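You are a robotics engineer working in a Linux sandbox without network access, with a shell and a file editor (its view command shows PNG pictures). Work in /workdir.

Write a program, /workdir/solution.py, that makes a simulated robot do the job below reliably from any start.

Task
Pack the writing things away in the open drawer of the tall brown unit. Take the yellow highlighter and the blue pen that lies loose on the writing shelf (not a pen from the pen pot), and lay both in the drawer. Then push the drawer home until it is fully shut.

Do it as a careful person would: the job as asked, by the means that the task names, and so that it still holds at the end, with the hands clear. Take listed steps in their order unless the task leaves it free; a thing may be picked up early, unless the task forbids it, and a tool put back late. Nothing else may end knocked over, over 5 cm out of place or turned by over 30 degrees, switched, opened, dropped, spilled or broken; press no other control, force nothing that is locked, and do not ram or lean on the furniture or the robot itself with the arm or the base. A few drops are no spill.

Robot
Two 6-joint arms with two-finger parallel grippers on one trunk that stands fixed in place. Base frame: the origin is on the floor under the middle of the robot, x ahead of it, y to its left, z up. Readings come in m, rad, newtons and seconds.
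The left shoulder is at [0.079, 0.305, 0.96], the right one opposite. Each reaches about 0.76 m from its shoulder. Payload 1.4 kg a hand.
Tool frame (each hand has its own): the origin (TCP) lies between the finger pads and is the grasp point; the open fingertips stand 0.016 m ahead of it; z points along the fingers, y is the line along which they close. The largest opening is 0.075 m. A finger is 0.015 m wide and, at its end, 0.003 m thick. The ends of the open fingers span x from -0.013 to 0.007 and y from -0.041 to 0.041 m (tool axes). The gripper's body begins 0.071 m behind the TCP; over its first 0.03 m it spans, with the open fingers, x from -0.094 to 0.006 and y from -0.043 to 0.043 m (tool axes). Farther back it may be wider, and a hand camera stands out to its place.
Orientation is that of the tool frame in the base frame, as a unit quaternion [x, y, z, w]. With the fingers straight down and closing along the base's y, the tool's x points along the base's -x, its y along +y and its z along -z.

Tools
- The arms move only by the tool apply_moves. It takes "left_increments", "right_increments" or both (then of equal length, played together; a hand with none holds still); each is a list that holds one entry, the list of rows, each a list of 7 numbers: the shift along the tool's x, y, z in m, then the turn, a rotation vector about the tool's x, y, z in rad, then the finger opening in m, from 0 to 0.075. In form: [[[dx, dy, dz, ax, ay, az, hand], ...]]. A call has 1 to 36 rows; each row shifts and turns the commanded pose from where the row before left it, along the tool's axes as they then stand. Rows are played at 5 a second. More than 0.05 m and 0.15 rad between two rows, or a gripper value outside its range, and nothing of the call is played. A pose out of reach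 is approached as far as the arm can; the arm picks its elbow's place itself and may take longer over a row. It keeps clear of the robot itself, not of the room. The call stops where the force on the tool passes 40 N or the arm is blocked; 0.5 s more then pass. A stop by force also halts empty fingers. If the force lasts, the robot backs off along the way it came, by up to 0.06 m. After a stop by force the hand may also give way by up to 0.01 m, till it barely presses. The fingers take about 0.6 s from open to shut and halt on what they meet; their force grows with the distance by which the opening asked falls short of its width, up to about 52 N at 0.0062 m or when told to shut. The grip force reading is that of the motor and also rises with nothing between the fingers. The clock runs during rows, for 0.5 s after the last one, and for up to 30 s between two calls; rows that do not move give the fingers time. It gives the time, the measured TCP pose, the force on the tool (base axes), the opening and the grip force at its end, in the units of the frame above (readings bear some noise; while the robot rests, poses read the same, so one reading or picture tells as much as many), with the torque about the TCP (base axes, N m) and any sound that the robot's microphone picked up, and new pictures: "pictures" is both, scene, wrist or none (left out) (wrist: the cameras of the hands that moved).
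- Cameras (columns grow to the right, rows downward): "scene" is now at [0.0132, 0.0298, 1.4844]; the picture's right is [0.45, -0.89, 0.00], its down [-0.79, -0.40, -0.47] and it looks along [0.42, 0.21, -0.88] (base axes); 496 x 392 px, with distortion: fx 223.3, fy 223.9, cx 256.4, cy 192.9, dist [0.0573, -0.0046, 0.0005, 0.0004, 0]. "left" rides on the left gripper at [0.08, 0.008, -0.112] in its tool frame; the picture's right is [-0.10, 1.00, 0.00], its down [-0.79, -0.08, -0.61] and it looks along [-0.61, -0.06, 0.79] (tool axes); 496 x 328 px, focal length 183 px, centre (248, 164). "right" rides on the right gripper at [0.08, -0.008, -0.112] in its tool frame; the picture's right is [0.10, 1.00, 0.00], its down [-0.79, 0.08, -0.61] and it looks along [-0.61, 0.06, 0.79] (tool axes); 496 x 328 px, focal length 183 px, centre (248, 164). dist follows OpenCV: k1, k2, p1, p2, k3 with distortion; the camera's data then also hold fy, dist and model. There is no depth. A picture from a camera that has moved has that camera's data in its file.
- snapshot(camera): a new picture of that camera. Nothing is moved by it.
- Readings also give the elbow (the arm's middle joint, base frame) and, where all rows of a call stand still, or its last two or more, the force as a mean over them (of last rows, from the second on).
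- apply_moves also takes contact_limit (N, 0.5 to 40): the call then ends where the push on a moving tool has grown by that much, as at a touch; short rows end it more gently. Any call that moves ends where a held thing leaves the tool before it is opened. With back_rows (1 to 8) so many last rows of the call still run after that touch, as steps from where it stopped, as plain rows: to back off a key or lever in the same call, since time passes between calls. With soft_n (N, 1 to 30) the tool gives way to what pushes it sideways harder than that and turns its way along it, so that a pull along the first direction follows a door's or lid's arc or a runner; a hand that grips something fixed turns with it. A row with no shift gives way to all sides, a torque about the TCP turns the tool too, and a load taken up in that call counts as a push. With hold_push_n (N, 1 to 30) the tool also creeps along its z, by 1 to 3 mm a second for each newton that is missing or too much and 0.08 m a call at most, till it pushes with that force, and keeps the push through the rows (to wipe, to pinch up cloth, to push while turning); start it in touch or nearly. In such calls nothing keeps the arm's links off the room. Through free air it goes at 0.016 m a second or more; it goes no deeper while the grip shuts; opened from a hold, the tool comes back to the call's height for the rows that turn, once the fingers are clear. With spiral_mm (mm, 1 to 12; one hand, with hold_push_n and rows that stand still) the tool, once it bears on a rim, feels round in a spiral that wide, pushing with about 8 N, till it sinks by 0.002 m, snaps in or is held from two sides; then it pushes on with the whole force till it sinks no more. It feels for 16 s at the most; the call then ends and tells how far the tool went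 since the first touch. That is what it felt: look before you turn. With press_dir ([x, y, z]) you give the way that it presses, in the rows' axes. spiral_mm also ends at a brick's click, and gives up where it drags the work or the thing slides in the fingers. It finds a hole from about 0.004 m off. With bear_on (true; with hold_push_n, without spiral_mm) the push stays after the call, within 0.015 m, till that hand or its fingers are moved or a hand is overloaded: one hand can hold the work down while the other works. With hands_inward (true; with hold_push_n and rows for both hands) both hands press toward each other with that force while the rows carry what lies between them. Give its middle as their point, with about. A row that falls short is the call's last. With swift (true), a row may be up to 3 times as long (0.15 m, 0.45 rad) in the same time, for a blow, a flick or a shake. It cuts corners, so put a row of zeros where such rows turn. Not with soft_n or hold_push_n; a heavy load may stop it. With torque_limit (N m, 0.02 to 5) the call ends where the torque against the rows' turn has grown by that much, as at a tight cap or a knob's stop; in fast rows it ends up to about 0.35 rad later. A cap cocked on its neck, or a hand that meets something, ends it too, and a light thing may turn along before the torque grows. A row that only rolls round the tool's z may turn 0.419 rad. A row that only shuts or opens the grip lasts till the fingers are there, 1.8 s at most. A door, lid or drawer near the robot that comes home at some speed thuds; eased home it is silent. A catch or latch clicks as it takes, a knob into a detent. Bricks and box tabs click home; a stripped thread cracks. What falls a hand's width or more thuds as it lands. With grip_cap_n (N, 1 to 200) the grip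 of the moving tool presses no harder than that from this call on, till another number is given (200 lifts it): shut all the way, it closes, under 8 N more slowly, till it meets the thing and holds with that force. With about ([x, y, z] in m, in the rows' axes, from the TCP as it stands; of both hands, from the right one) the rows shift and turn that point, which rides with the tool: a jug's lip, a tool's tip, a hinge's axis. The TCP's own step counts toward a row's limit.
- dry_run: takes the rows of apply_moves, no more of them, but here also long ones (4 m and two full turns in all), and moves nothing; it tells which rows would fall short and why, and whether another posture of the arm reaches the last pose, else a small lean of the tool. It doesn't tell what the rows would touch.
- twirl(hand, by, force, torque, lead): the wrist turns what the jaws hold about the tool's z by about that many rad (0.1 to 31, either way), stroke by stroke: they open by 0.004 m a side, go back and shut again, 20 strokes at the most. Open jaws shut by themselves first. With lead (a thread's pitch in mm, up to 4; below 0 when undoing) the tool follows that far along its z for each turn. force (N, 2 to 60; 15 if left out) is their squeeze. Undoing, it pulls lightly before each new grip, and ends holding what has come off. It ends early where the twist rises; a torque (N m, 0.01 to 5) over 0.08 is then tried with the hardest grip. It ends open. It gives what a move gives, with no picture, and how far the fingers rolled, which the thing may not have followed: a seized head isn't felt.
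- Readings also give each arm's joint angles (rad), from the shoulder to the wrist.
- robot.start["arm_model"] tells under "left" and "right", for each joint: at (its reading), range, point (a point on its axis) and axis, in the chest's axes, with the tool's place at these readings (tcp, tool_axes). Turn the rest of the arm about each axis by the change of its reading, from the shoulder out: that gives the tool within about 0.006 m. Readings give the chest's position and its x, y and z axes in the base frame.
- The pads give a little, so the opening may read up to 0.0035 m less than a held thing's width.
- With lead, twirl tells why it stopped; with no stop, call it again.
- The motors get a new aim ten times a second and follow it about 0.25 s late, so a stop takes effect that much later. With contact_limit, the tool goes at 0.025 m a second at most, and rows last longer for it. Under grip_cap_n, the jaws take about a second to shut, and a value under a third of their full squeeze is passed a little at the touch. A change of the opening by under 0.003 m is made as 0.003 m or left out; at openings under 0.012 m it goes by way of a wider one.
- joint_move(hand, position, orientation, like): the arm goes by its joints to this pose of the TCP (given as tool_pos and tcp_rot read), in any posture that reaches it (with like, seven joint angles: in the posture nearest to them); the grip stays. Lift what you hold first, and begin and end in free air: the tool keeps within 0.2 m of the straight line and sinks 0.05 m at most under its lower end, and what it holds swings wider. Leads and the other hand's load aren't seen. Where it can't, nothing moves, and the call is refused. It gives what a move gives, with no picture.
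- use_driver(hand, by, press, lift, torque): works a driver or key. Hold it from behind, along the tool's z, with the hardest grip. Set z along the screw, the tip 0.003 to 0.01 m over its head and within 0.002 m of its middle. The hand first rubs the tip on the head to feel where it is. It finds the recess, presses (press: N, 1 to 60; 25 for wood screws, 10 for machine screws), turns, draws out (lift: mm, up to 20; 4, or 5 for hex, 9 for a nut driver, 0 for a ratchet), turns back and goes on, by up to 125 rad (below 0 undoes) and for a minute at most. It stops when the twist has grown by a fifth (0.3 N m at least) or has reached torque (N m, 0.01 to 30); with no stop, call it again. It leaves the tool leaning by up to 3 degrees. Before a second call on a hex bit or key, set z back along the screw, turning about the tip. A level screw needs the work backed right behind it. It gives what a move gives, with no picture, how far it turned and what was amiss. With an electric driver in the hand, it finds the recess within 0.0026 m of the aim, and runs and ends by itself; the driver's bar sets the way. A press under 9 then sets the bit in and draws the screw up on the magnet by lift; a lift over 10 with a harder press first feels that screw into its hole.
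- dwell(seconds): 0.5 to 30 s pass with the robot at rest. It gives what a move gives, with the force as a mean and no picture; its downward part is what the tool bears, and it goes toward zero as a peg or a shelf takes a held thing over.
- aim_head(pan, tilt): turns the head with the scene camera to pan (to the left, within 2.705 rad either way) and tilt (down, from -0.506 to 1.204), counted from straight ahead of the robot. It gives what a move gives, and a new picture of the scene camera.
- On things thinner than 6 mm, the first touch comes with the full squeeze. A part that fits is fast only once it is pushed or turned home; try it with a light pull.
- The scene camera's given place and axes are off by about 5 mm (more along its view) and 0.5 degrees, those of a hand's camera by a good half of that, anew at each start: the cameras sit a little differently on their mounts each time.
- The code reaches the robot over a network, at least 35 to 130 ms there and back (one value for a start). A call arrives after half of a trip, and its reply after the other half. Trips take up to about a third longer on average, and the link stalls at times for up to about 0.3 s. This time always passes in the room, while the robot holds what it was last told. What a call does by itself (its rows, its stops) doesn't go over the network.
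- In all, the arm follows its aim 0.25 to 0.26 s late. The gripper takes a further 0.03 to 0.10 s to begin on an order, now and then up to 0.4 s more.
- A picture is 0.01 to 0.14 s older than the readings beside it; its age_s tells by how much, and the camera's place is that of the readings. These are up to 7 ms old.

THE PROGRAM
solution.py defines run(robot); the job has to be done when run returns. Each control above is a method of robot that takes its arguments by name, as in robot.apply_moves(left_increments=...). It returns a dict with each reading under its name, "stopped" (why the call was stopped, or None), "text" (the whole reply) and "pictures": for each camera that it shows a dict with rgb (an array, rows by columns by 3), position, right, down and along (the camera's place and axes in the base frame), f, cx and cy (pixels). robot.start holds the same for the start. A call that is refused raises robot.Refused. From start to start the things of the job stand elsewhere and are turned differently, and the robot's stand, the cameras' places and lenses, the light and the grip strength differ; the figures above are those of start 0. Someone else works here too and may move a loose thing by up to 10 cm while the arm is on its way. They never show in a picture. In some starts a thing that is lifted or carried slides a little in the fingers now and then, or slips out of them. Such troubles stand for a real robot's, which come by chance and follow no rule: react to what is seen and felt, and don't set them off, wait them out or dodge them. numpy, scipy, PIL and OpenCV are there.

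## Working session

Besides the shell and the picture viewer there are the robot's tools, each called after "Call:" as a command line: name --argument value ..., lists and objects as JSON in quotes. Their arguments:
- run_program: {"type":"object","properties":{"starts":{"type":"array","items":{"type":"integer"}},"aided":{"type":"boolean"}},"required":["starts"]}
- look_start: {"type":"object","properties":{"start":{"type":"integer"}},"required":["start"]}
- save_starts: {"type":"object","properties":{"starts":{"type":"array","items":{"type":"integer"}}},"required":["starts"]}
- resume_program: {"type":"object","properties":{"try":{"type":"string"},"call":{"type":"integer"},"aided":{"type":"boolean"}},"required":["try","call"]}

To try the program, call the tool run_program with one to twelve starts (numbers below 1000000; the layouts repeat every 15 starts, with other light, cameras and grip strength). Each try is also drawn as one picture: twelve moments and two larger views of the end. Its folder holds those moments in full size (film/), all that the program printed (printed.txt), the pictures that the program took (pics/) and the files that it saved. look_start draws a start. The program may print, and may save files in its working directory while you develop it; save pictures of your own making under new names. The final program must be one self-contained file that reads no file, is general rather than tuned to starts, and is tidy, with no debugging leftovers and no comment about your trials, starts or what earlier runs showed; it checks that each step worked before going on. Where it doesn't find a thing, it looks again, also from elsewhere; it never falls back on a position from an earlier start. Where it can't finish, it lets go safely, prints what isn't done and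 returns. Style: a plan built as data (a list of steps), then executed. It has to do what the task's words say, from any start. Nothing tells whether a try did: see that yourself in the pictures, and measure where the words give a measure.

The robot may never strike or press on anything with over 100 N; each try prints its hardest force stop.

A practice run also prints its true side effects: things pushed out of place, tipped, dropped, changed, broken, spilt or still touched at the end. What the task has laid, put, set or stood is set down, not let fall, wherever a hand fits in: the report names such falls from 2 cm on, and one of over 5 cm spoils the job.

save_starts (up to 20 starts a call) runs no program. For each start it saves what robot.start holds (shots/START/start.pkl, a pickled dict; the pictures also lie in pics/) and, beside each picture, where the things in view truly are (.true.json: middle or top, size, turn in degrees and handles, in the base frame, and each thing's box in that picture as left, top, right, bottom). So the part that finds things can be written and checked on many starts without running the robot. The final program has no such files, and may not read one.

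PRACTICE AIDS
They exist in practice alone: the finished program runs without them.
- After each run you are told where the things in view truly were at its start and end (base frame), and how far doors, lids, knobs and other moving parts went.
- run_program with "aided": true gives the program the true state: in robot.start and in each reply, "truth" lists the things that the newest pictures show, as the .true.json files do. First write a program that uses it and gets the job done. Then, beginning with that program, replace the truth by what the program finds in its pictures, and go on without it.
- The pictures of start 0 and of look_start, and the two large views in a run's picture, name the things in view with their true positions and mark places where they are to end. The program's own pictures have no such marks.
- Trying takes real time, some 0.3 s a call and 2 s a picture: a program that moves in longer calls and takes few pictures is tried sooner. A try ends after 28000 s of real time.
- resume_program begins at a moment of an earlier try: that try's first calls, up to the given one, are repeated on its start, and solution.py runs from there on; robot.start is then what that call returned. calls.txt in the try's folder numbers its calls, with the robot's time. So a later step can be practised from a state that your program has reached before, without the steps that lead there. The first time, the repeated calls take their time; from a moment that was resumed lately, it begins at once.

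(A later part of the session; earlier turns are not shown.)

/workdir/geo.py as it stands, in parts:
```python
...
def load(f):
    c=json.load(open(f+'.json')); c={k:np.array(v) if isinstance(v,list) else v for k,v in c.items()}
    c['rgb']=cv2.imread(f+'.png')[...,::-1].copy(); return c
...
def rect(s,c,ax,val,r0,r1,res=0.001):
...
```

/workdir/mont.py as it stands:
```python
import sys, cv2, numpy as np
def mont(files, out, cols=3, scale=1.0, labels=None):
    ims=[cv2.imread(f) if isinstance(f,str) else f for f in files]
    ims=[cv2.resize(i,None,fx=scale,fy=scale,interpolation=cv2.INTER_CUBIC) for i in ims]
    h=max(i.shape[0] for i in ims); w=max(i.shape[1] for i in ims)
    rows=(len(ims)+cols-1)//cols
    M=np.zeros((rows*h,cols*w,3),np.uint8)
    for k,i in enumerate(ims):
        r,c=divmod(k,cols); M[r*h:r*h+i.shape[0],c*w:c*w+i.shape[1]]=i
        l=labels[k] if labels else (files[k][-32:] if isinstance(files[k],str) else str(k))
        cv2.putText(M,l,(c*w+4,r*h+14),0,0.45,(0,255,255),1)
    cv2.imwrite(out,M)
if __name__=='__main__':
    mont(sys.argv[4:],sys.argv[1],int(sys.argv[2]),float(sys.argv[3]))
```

View /workdir/view/a.png

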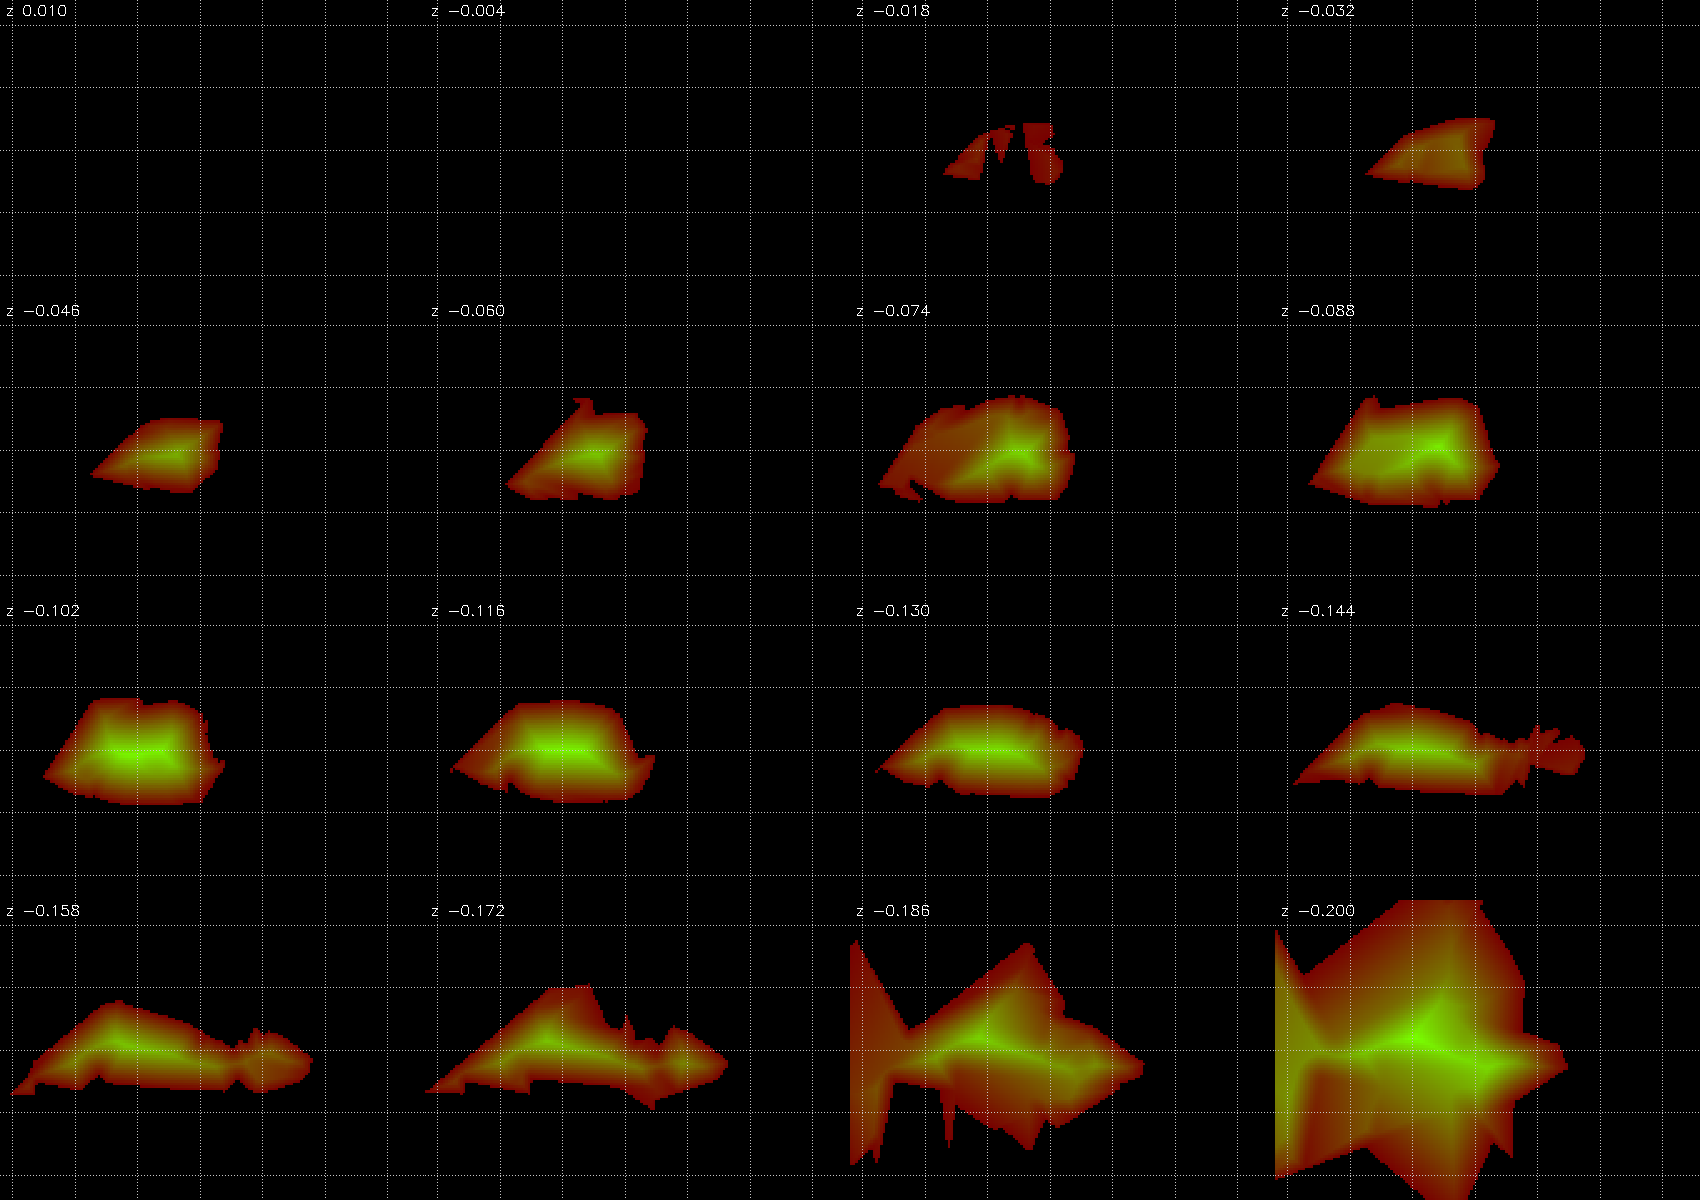

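```bash
cd /workdir; cat > fit3.py <<'EOF'
import pickle,numpy as np
from scipy.optimize import least_squares
np.set_printoptions(precision=4,suppress=True,linewidth=150)
B=[b for b in pickle.load(open('bound.pkl','rb')) if b[0]=='plate']
P=np.array([b[2] for b in B]); R=np.array([b[3] for b in B])
def sdbox(P,lo,hi):
    d=np.maximum(np.array(lo)-P,P-np.array(hi)); return np.linalg.norm(np.maximum(d,0),axis=-1)+np.minimum(d.max(-1),0)
# rods: end, end, radius
rods=np.array([
 [-0.002,0.018,0.012, -0.01,0.028,-0.055,0.006],[-0.002,-0.018,0.012,-0.01,-0.028,-0.055,0.006],
 [-0.002,0.018,0.012, -0.08,0.028,-0.055,0.006],[-0.002,-0.018,0.012,-0.08,-0.028,-0.055,0.006],
 [-0.01,0.03,-0.07,-0.08,0.03,-0.07,0.015],[-0.01,-0.03,-0.07,-0.08,-0.03,-0.07,0.015],
 [-0.01,0.03,-0.07,-0.01,-0.03,-0.07,0.015],
 [-0.044,0,-0.08,-0.044,0,-0.17,0.033],
 [-0.02,0,-0.14,0.09,0,-0.125,0.012],
 [0.09,0.0,-0.115,0.095,0.015,-0.125,0.018]])
def dist(x):
    pl=x[:4]; r=x[4:].reshape(-1,7); t=np.linspace(0,1,12)[:,None,None]
    S=(r[:,:3]*(1-t)+r[:,3:6]*t)
    W=np.einsum('nij,tkj->ntki',R,S)+P[:,None,None]
    return (sdbox(W,[-0.1,-0.4,pl[2]],[pl[0],pl[1],pl[3]])-r[:,6]).min(1)
for zb,zt in [(0.843,0.893),(0.87,0.893),(0.88,0.893),(0.87,0.88)]:
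    x0=np.r_[0.16,0.415,zb,zt,rods.ravel()]
    s=least_squares(lambda x:np.r_[dist(x).min(1),0.15*(x-x0)],x0,loss='soft_l1',f_scale=0.002,max_nfev=60)
    e=dist(s.x).min(1); print(zb,zt,s.x[:4],np.percentile(e,[0,5,25,50,75,95,100]),s.cost)
    print(np.c_[s.x[4:].reshape(-1,7),np.bincount(dist(s.x).argmin(1),minlength=len(rods))])
EOF
python3 fit3.py
```

```text
0.843 0.893 [0.1582 0.4304 0.7965 0.859 ] [-0.0136 -0.0026 -0.0009 -0.      0.0009  0.0071  0.062 ] 0.001962086746926448
[[ -0.0025   0.0123   0.0056  -0.0009   0.0268  -0.0582   0.016   42.    ]
 [  0.0041  -0.0143   0.0218   0.0085  -0.0314  -0.0602   0.0081  46.    ]
 [ -0.012    0.0068   0.0059  -0.0654   0.0126  -0.0508   0.0199  11.    ]
 [  0.0066  -0.0177   0.0163  -0.0706  -0.0323  -0.0493   0.0055  19.    ]
 [ -0.0009   0.0308  -0.0572  -0.0858   0.0314  -0.0598   0.0167 150.    ]
 [ -0.0017  -0.0219  -0.0495  -0.0817  -0.0275  -0.0672   0.0221 109.    ]
 [ -0.0052   0.0362  -0.0784   0.002   -0.0348  -0.0595   0.0132 132.    ]
 [ -0.0335   0.0116  -0.0828  -0.0483  -0.0117  -0.1689   0.0367  19.    ]
 [ -0.0293   0.0083  -0.1332   0.0963   0.0026  -0.1249   0.0101  61.    ]
 [  0.0824   0.0086  -0.1193   0.0869   0.0122  -0.1283   0.0172  69.    ]]
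0.87 0.893 [0.159  0.4313 0.7968 0.8618] [-0.0136 -0.0029 -0.0009 -0.      0.0009  0.0046  0.0552] 0.0018454689115757175
[[  0.0007   0.0145   0.0055  -0.0038   0.0301  -0.0576   0.0116  30.    ]
 [  0.018   -0.0147   0.0263   0.0307  -0.023   -0.0406  -0.0039  58.    ]
 [ -0.0484   0.0023   0.021   -0.0752   0.0338  -0.0634   0.0058  13.    ]
 [  0.0072  -0.0223   0.0131  -0.0689  -0.0359  -0.0478   0.002   34.    ]
 [  0.0006   0.0303  -0.0501  -0.086    0.0327  -0.0615   0.0146 133.    ]
 [ -0.0031  -0.0267  -0.0536  -0.084   -0.0309  -0.0676   0.0173  87.    ]
 [ -0.0033   0.0376  -0.0733   0.0023  -0.0361  -0.0606   0.011  149.    ]
 [ -0.0335   0.0114  -0.0827  -0.0473  -0.0087  -0.1641   0.0359  25.    ]
 [ -0.0115   0.0076  -0.1251   0.0958   0.0026  -0.1257   0.0092  68.    ]
 [  0.08     0.0111  -0.1168   0.0894   0.0148  -0.1302   0.0126  61.    ]]
0.88 0.893 [0.1582 0.4304 0.796  0.8585] [-0.0131 -0.0027 -0.0009 -0.      0.0009  0.0029  0.0445] 0.0014953693205183524
[[ -0.0004   0.0168   0.0182   0.0056   0.0291  -0.0471   0.0088  32.    ]
 [  0.0072  -0.0125   0.0244   0.0094  -0.0361  -0.0511   0.0051  48.    ]
 [  0.016    0.0188  -0.0006  -0.0696   0.0427  -0.0516   0.0047  38.    ]
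 [  0.0061  -0.0187   0.0131  -0.066   -0.0347  -0.0481   0.0059  30.    ]
 [ -0.0025   0.0342  -0.0716  -0.0867   0.0333  -0.059    0.0147 107.    ]
 [  0.0006  -0.0328  -0.0578  -0.086   -0.0336  -0.065    0.0153 183.    ]
 [  0.0016   0.0356  -0.0538  -0.0103  -0.0298  -0.07     0.0112  49.    ]
 [ -0.0313   0.0112  -0.0771  -0.05    -0.0103  -0.1713   0.0378  24.    ]
 [ -0.02     0.0185  -0.1641   0.0878   0.0089  -0.1264   0.019  111.    ]
 [  0.134   -0.0379  -0.0385   0.0975   0.0113  -0.1282  -0.0291  36.    ]]
0.87 0.88 [0.1564 0.4287 0.7983 0.859 ] [-0.0119 -0.0029 -0.001  -0.      0.0009  0.0064  0.0629] 0.001994441590348534
[[ -0.0029   0.0121   0.0106  -0.0009   0.0262  -0.054    0.017   40.    ]
 [  0.0058  -0.0132   0.0176   0.0054  -0.0339  -0.0607   0.0104  48.    ]
 [  0.0061   0.0172   0.004   -0.0741   0.0373  -0.0538   0.0087  14.    ]
 [ -0.0038  -0.0218   0.0268  -0.0741  -0.0302  -0.0526   0.0021  16.    ]
 [ -0.0045   0.0331  -0.0735  -0.0856   0.0318  -0.0598   0.0181 121.    ]
 [ -0.0019  -0.0263  -0.0562  -0.0823  -0.0273  -0.0673   0.0238 206.    ]
 [  0.0008   0.0326  -0.0532  -0.0095  -0.0319  -0.0706   0.0159  70.    ]
 [ -0.0403   0.0108  -0.0813  -0.0482  -0.0108  -0.1698   0.0387  11.    ]
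 [ -0.0191   0.0067  -0.1348   0.0959   0.0022  -0.1259   0.0117  59.    ]
 [  0.0836   0.0078  -0.1199   0.0866   0.013   -0.1287   0.0185  73.    ]]
```

```bash
cd /workdir; cat > fit4.py <<'EOF'
import pickle,numpy as np
from scipy.optimize import least_squares
np.set_printoptions(precision=4,suppress=True,linewidth=170)
ALL=pickle.load(open('bound.pkl','rb'))
B=[b for b in ALL if 'body' in b[1]]
def post(P,R):
    W=P+R@np.array([-0.044,0,-0.166]); th=np.arctan2(W[:,1]-0.3,W[:,0]-0.06); u=np.c_[np.cos(th),np.sin(th),0*th]
    r=np.hypot(W[:,0]-0.06,W[:,1]-0.3); pitch=np.arctan2((R[:,:,2]*u).sum(1),-R[:,2,2])
    pr,pz=r-0.074*np.sin(pitch)-0.02,W[:,2]+0.074*np.cos(pitch)-0.96
    D=np.hypot(pr,pz); a=np.arctan2(pr,pz); q2=a-np.arccos((0.264**2+D*D-0.2522**2)/(2*0.264*D))
    fa=a+np.arccos((0.2522**2+D*D-0.264**2)/(2*0.2522*D))
    S=np.array([0.06,0.3,0.96])+0.02*u; E=S+0.264*(np.sin(q2)[:,None]*u+np.cos(q2)[:,None]*[0,0,1])
    return S,E,q2,fa-q2+0.24,np.pi-pitch-fa-0.24
J=[b for b in ALL if 'joint' in b[1]]
print('q4 at limit',np.percentile(post(np.array([b[2] for b in J]),np.array([b[3] for b in J]))[4],[0,10,50,90,100]))
P=np.array([b[2] for b in B]); R=np.array([b[3] for b in B]); S,E,q2,q3,q4=post(P,R)
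def sdbox(P,lo,hi):
    d=np.maximum(np.array(lo)-P,P-np.array(hi)); return np.linalg.norm(np.maximum(d,0),axis=-1)+np.minimum(d.max(-1),0)
def sdrod(P,a,b):
    t=np.clip(((P-a)*(b-a)).sum(-1)/((b-a)**2).sum(-1),0,1); return np.linalg.norm(P-a-t[...,None]*(b-a),axis=-1)
sym=np.array([
 [0.,0.016,0.012, 0.,0.032,-0.055,0.006],
 [-0.004,0.016,0.012, -0.08,0.032,-0.055,0.006],
 [-0.003,0.031,-0.062,-0.085,0.031,-0.062,0.015],
 [-0.003,0.031,-0.062,-0.003,0.0,-0.062,0.015]])
one=np.array([[-0.044,0,-0.08,-0.044,0,-0.17,0.036],
 [-0.02,0.008,-0.135,0.095,0.008,-0.126,0.01],
 [0.082,0.008,-0.119,0.087,0.008,-0.128,0.017]])
def dist(x):
    pl=x[:8]; r=x[8:].reshape(-1,7); r=np.r_[r[:4]*[1,-1,1,1,-1,1,1],r]; t=np.linspace(0,1,10)[:,None,None]
    C=(r[:,:3]*(1-t)+r[:,3:6]*t)
    W=np.einsum('nij,tkj->ntki',R,C)+P[:,None,None]
    d1=sdbox(W,[-0.1,-0.4,pl[2]],[pl[0],pl[1],pl[3]])
    d2=sdrod(W,np.array([0.06,0.3,0.86]),np.array([0.06,0.3,pl[5]]))-pl[4]
    d3=sdrod(W,S[:,None,None],E[:,None,None])-pl[6]
    return (np.stack([d1,d2,d3],-1)-r[:,6,None]).min(1)
x0=np.r_[0.16,0.43,0.80,0.86,0.045,0.96,0.04,0,sym.ravel(),one.ravel()]
s=least_squares(lambda x:np.r_[dist(x).min((1,2)),0.3*(x-x0)],x0,loss='soft_l1',f_scale=0.002,max_nfev=60)
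D=dist(s.x); e=D.min((1,2)); print(s.x[:8],np.percentile(e,[0,1,5,25,50,75,95,99,100]),s.cost)
print(s.x[8:].reshape(-1,7)); k=D.reshape(len(D),-1).argmin(1); print(np.bincount(k,minlength=33).reshape(-1,3))
for i in np.argsort(-abs(e))[:25]: print(B[i][0],P[i],'e %.3f'%e[i],divmod(k[i],3),'q',np.array([q2[i],q3[i],q4[i]]),'cam',P[i]+R[i]@[0.085,0.008,-0.123])
EOF
python3 fit4.py
```

```text
q4 at limit [1.5174 1.5263 1.5331 1.5388 1.5479]
[0.159  0.4313 0.7914 0.8622 0.0407 0.96   0.0443 0.    ] [-0.0098 -0.0075 -0.0032 -0.001  -0.      0.0011  0.0032  0.006   0.0209] 0.0012659742322463485
[[ 0.0029  0.0149  0.0074  0.0036  0.034  -0.0532  0.0083]
 [ 0.0073  0.0197  0.01   -0.0764  0.0385 -0.0555  0.0039]
 [ 0.002   0.0365 -0.0619 -0.0879  0.0366 -0.0628  0.0106]
 [-0.0047  0.0308 -0.062  -0.0027 -0.0009 -0.061   0.0137]
 [-0.0373  0.0103 -0.0829 -0.0458 -0.0091 -0.1703  0.0368]
 [-0.0205  0.005  -0.1337  0.0905  0.0081 -0.1247  0.0099]
 [ 0.0795  0.0077 -0.1232  0.0874  0.0081 -0.1326  0.017 ]]
[[ 35   0  46]
 [ 29   0  16]
 [180   0  23]
 [  0   0   0]
 [ 34   0  38]
 [ 20   0  23]
 [165   0  16]
 [  3   0   0]
 [ 25   0   0]
 [ 14   0   1]
 [111   1  67]]
plate [0.1007 0.5265 0.8181] e 0.021 (np.int64(10), np.int64(0)) q [-0.1355  2.6723  0.1897] cam [0.0631 0.4055 0.8978]
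plate [0.0928 0.4635 0.7611] e 0.016 (np.int64(10), np.int64(0)) q [0.4067 2.4281 0.5027] cam [0.0643 0.4063 0.8965]
plate [0.0467 0.4766 0.7617] e 0.016 (np.int64(10), np.int64(0)) q [0.3894 2.4269 0.476 ] cam [0.0557 0.4103 0.8957]
plate [0.2191 0.2367 0.7951] e 0.016 (np.int64(10), np.int64(0)) q [-0.2233  2.852   0.2205] cam [0.1071 0.224  0.8937]
plate [0.0813 0.456  0.7654] e 0.016 (np.int64(4), np.int64(0)) q [0.3255 2.5043 0.4701] cam [0.0975 0.3859 0.8968]
plate [0.0698 0.4681 0.7854] e 0.015 (np.int64(10), np.int64(2)) q [0.1636 2.5489 0.4631] cam [0.0615 0.3876 0.9114]
arm [0.1678 0.3392 0.9376] e -0.010 (np.int64(10), np.int64(2)) q [-0.528   2.3691  1.2232] cam [0.0839 0.2927 1.0526]
arm [0.0939 0.2081 0.9527] e -0.010 (np.int64(10), np.int64(2)) q [-0.4732  2.3203  1.3612] cam [0.0702 0.2886 1.0767]
arm [0.0844 0.3864 0.9546] e -0.009 (np.int64(10), np.int64(2)) q [-0.9168  2.4256  1.3045] cam [0.0871 0.2659 1.0435]
arm [0.1394 0.2456 0.9767] e -0.009 (np.int64(10), np.int64(2)) q [-0.8281  2.3287  1.3604] cam [0.0319 0.2949 1.0686]
arm [0.0777 0.3973 0.9364] e -0.009 (np.int64(10), np.int64(2)) q [-0.384   2.3347  1.3109] cam [0.0745 0.3266 1.0684]
arm [0.145  0.3463 0.9576] e -0.009 (np.int64(10), np.int64(2)) q [-0.5952  2.3206  1.344 ] cam [0.0602 0.3053 1.074 ]
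arm [0.1239 0.3888 0.9414] e -0.008 (np.int64(10), np.int64(2)) q [-0.5552  2.3743  1.259 ] cam [0.0863 0.2941 1.0512]
plate [0.1645 0.4803 0.8357] e 0.008 (np.int64(1), np.int64(0)) q [-0.1879  2.6843  0.4871] cam [0.1066 0.5037 0.9717]
arm [0.1407 0.4144 0.96  ] e -0.008 (np.int64(10), np.int64(2)) q [-0.7019  2.3682  1.1379] cam [0.0747 0.3109 1.0457]
arm [0.1382 0.2951 0.9783] e -0.008 (np.int64(9), np.int64(2)) q [-0.7079  2.2903  1.473 ] cam [0.0374 0.2911 1.089 ]
arm [0.176  0.2902 0.9315] e -0.007 (np.int64(10), np.int64(2)) q [-0.4191  2.3514  1.222 ] cam [0.0944 0.3068 1.056 ]
arm [0.1752 0.2411 0.9759] e -0.007 (np.int64(10), np.int64(2)) q [-0.8129  2.3477  1.1976] cam [0.0652 0.3079 1.0524]
plate [0.1898 0.3521 0.7831] e 0.007 (np.int64(10), np.int64(2)) q [-0.0004  2.7401  0.3668] cam [0.1039 0.3511 0.9057]
arm [0.1024 0.224  0.9465] e -0.007 (np.int64(10), np.int64(2)) q [-0.6876  2.4018  1.3332] cam [0.0294 0.2856 1.0619]
plate [0.1067 0.1923 0.885 ] e 0.007 (np.int64(4), np.int64(0)) q [-0.3956  2.5835  1.056 ] cam [0.0478 0.1976 1.0225]
arm [0.1169 0.3929 0.9445] e -0.007 (np.int64(10), np.int64(2)) q [-0.6441  2.386   1.2433] cam [0.0865 0.2936 1.0524]
plate [0.2592 0.277  0.8553] e -0.006 (np.int64(10), np.int64(2)) q [-0.4115  2.6869  0.4404] cam [0.1358 0.3087 0.9339]
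arm [0.1744 0.3401 0.951 ] e -0.005 (np.int64(10), np.int64(2)) q [-0.6611  2.3819  1.2094] cam [0.0667 0.3267 1.0541]
plate [0.2042 0.2205 0.8034] e -0.005 (np.int64(10), np.int64(2)) q [-0.1597  2.7397  0.3676] cam [0.1063 0.2655 0.9074]
```

```bash
cd /workdir; ls runs/008_start12/pics/*.png runs/008_start6/pics/*.png | xargs -n1 basename | tr '\n' ' '; python3 mont.py view/a.png 4 0.95 $(ls runs/008_start12/pics/*left.png | tail -n +3 | head -12) $(ls runs/008_start6/pics/*left.png | tail -n +3 | head -12 | tail -8)
```

```text
000_left.png 000_right.png 000_scene.png 005_left.png 006_scene.png 008_left.png 009_left.png 010_left.png 016_left.png 018_left.png 023_left.png 025_left.png 025_scene.png 027_left.png 028_left.png 029_left.png 034_left.png 037_left.png 042_left.png 043_left.png 043_scene.png 055_right.png 055_scene.png 000_left.png 000_right.png 000_scene.png 005_left.png 006_scene.png 008_left.png 009_left.png 010_left.png 016_left.png 018_left.png 023_left.png 025_left.png 025_scene.png 027_left.png 028_left.png 029_left.png 034_left.png 037_left.png 042_left.png 043_left.png 043_scene.png 055_right.png 055_scene.png 
```

View /workdir/view/a.png

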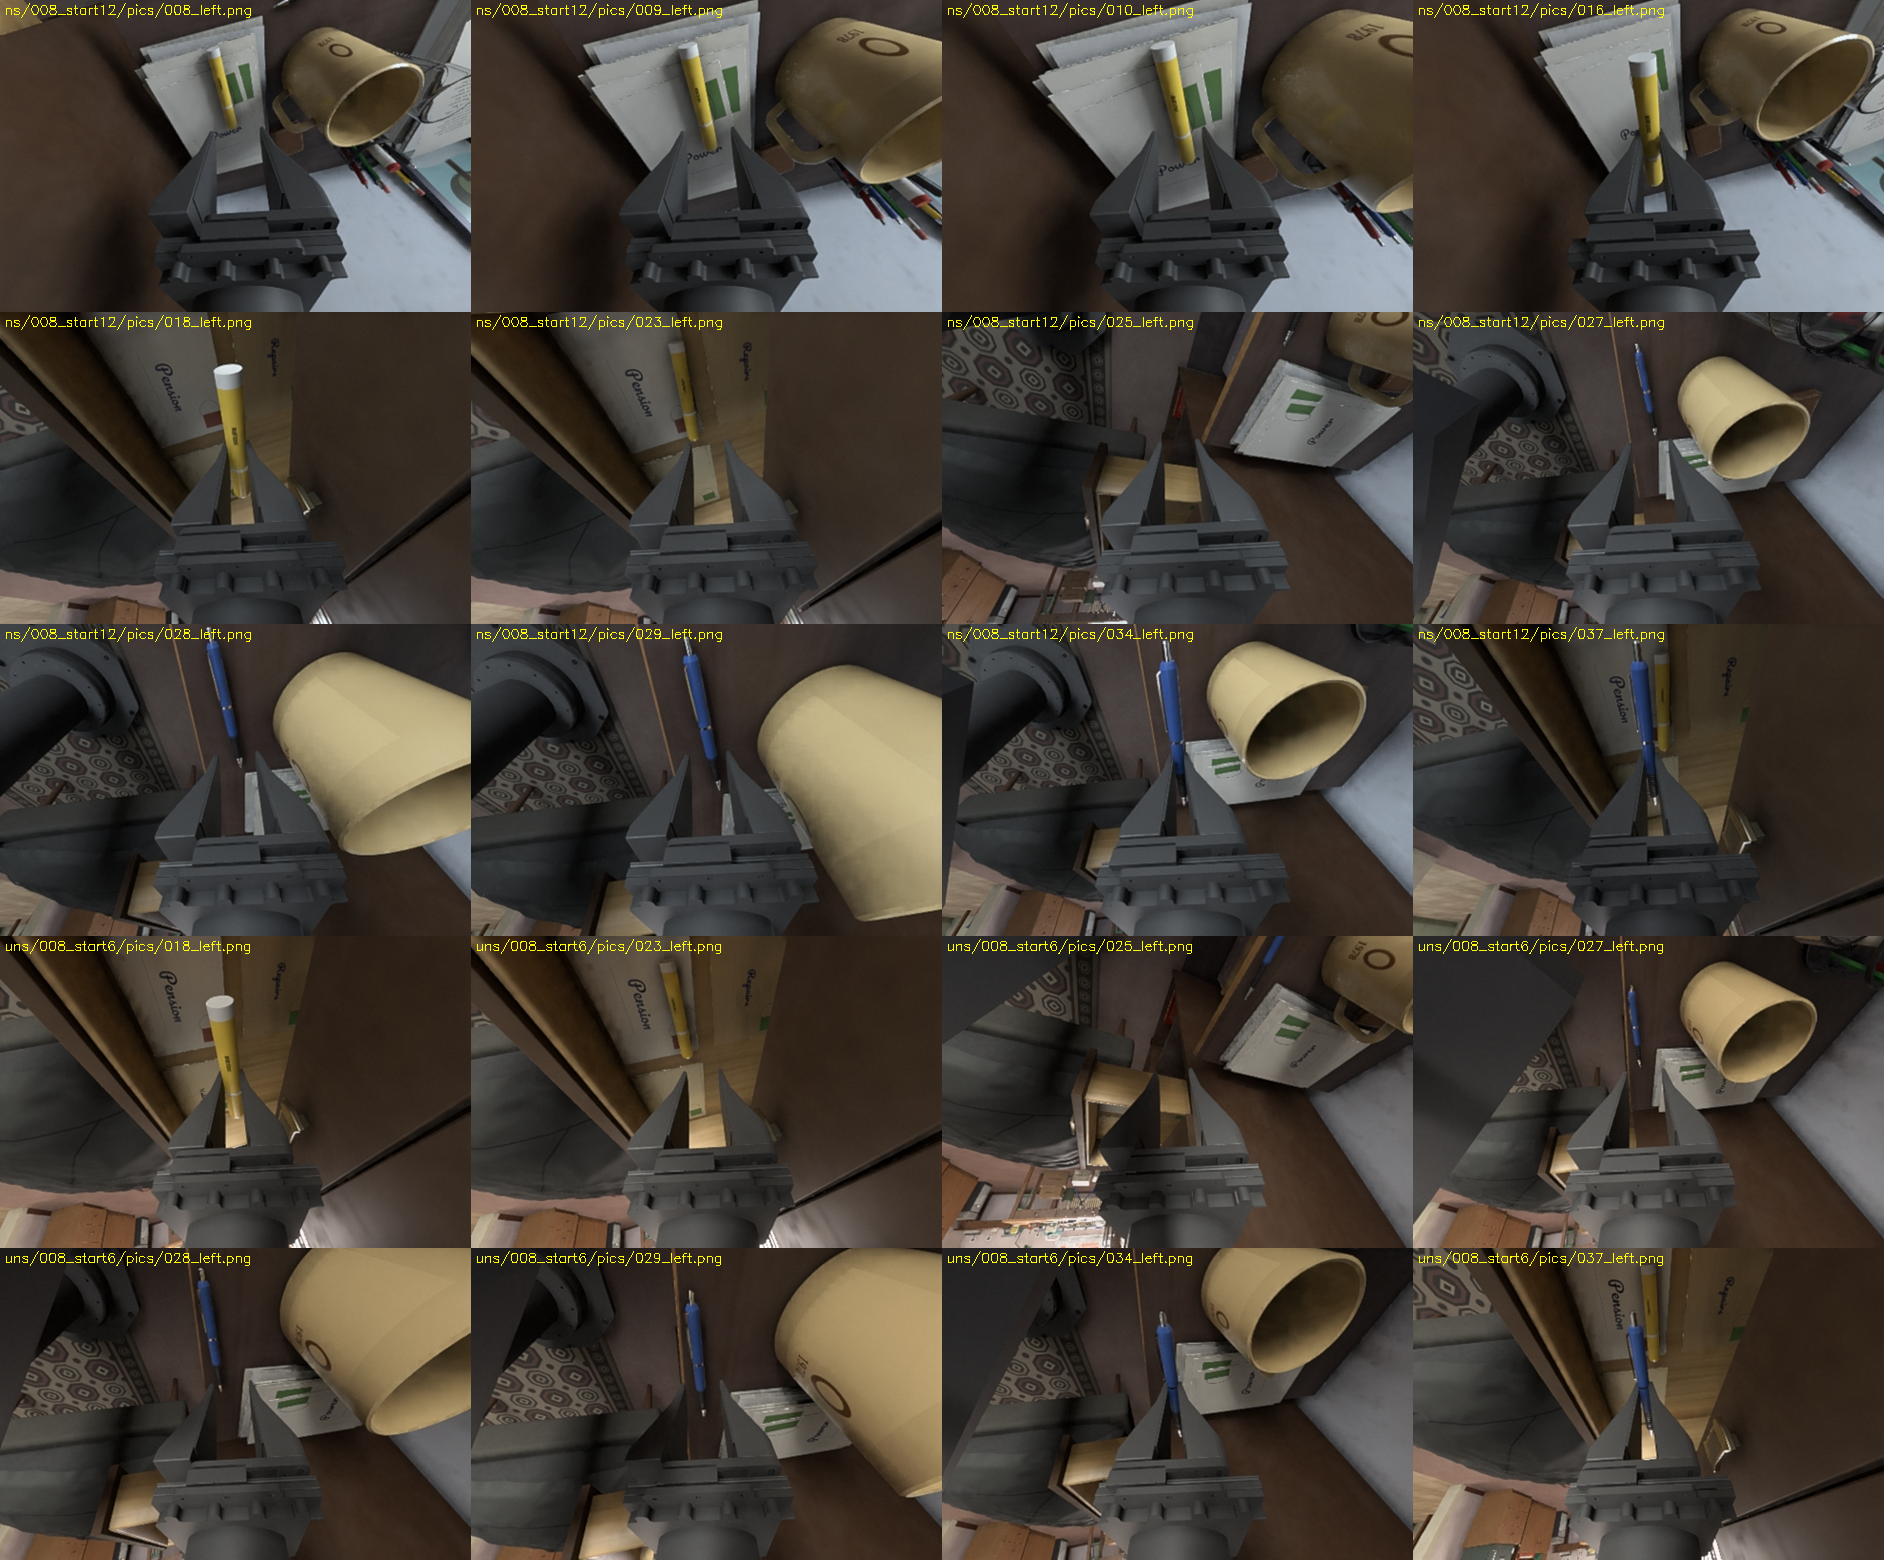

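```bash
cd /workdir; python3 -c "
from geo import *
import glob
ims=[]
for s,n in [(12,'018'),(12,'037'),(6,'018'),(6,'037'),(11,'018'),(11,'037'),(14,'018'),(14,'037')]:
    f=f'runs/008_start{s}/pics/{n}_left'
    if not glob.glob(f+'.png'): print(f,sorted(glob.glob(f'runs/008_start{s}/pics/*left.png'))); continue
    c=load(f); im=rect(s,c,2,0.83,(0.3,-0.15),(0.3,-0.05),0.001); cv2.putText(im,f'{s} {n}',(40,15),0,0.5,(0,255,255)); ims.append(im)
ims+=[ims[0]*0]*(8-len(ims))
cv2.imwrite('view/a.png',np.vstack([np.hstack(ims[:4]),np.hstack(ims[4:])]))
ims=[]
for s in [8,12,6,4,11,14]:
    c=load(f'runs/008_start{s}/pics/006_scene'); im=rect(s,c,2,0.83,(0.3,-0.3),(0.3,-0.05),0.001); ims.append(im)
cv2.imwrite('view/b.png',np.vstack([np.hstack(ims[:3]),np.hstack(ims[3:])]))
"
```

```text
runs/008_start14/pics/037_left ['runs/008_start14/pics/000_left.png', 'runs/008_start14/pics/005_left.png', 'runs/008_start14/pics/008_left.png', 'runs/008_start14/pics/009_left.png', 'runs/008_start14/pics/010_left.png', 'runs/008_start14/pics/016_left.png', 'runs/008_start14/pics/018_left.png', 'runs/008_start14/pics/024_left.png', 'runs/008_start14/pics/025_left.png', 'runs/008_start14/pics/027_left.png', 'runs/008_start14/pics/028_left.png', 'runs/008_start14/pics/030_left.png', 'runs/008_start14/pics/035_left.png', 'runs/008_start14/pics/038_left.png', 'runs/008_start14/pics/043_left.png', 'runs/008_start14/pics/044_left.png']
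```

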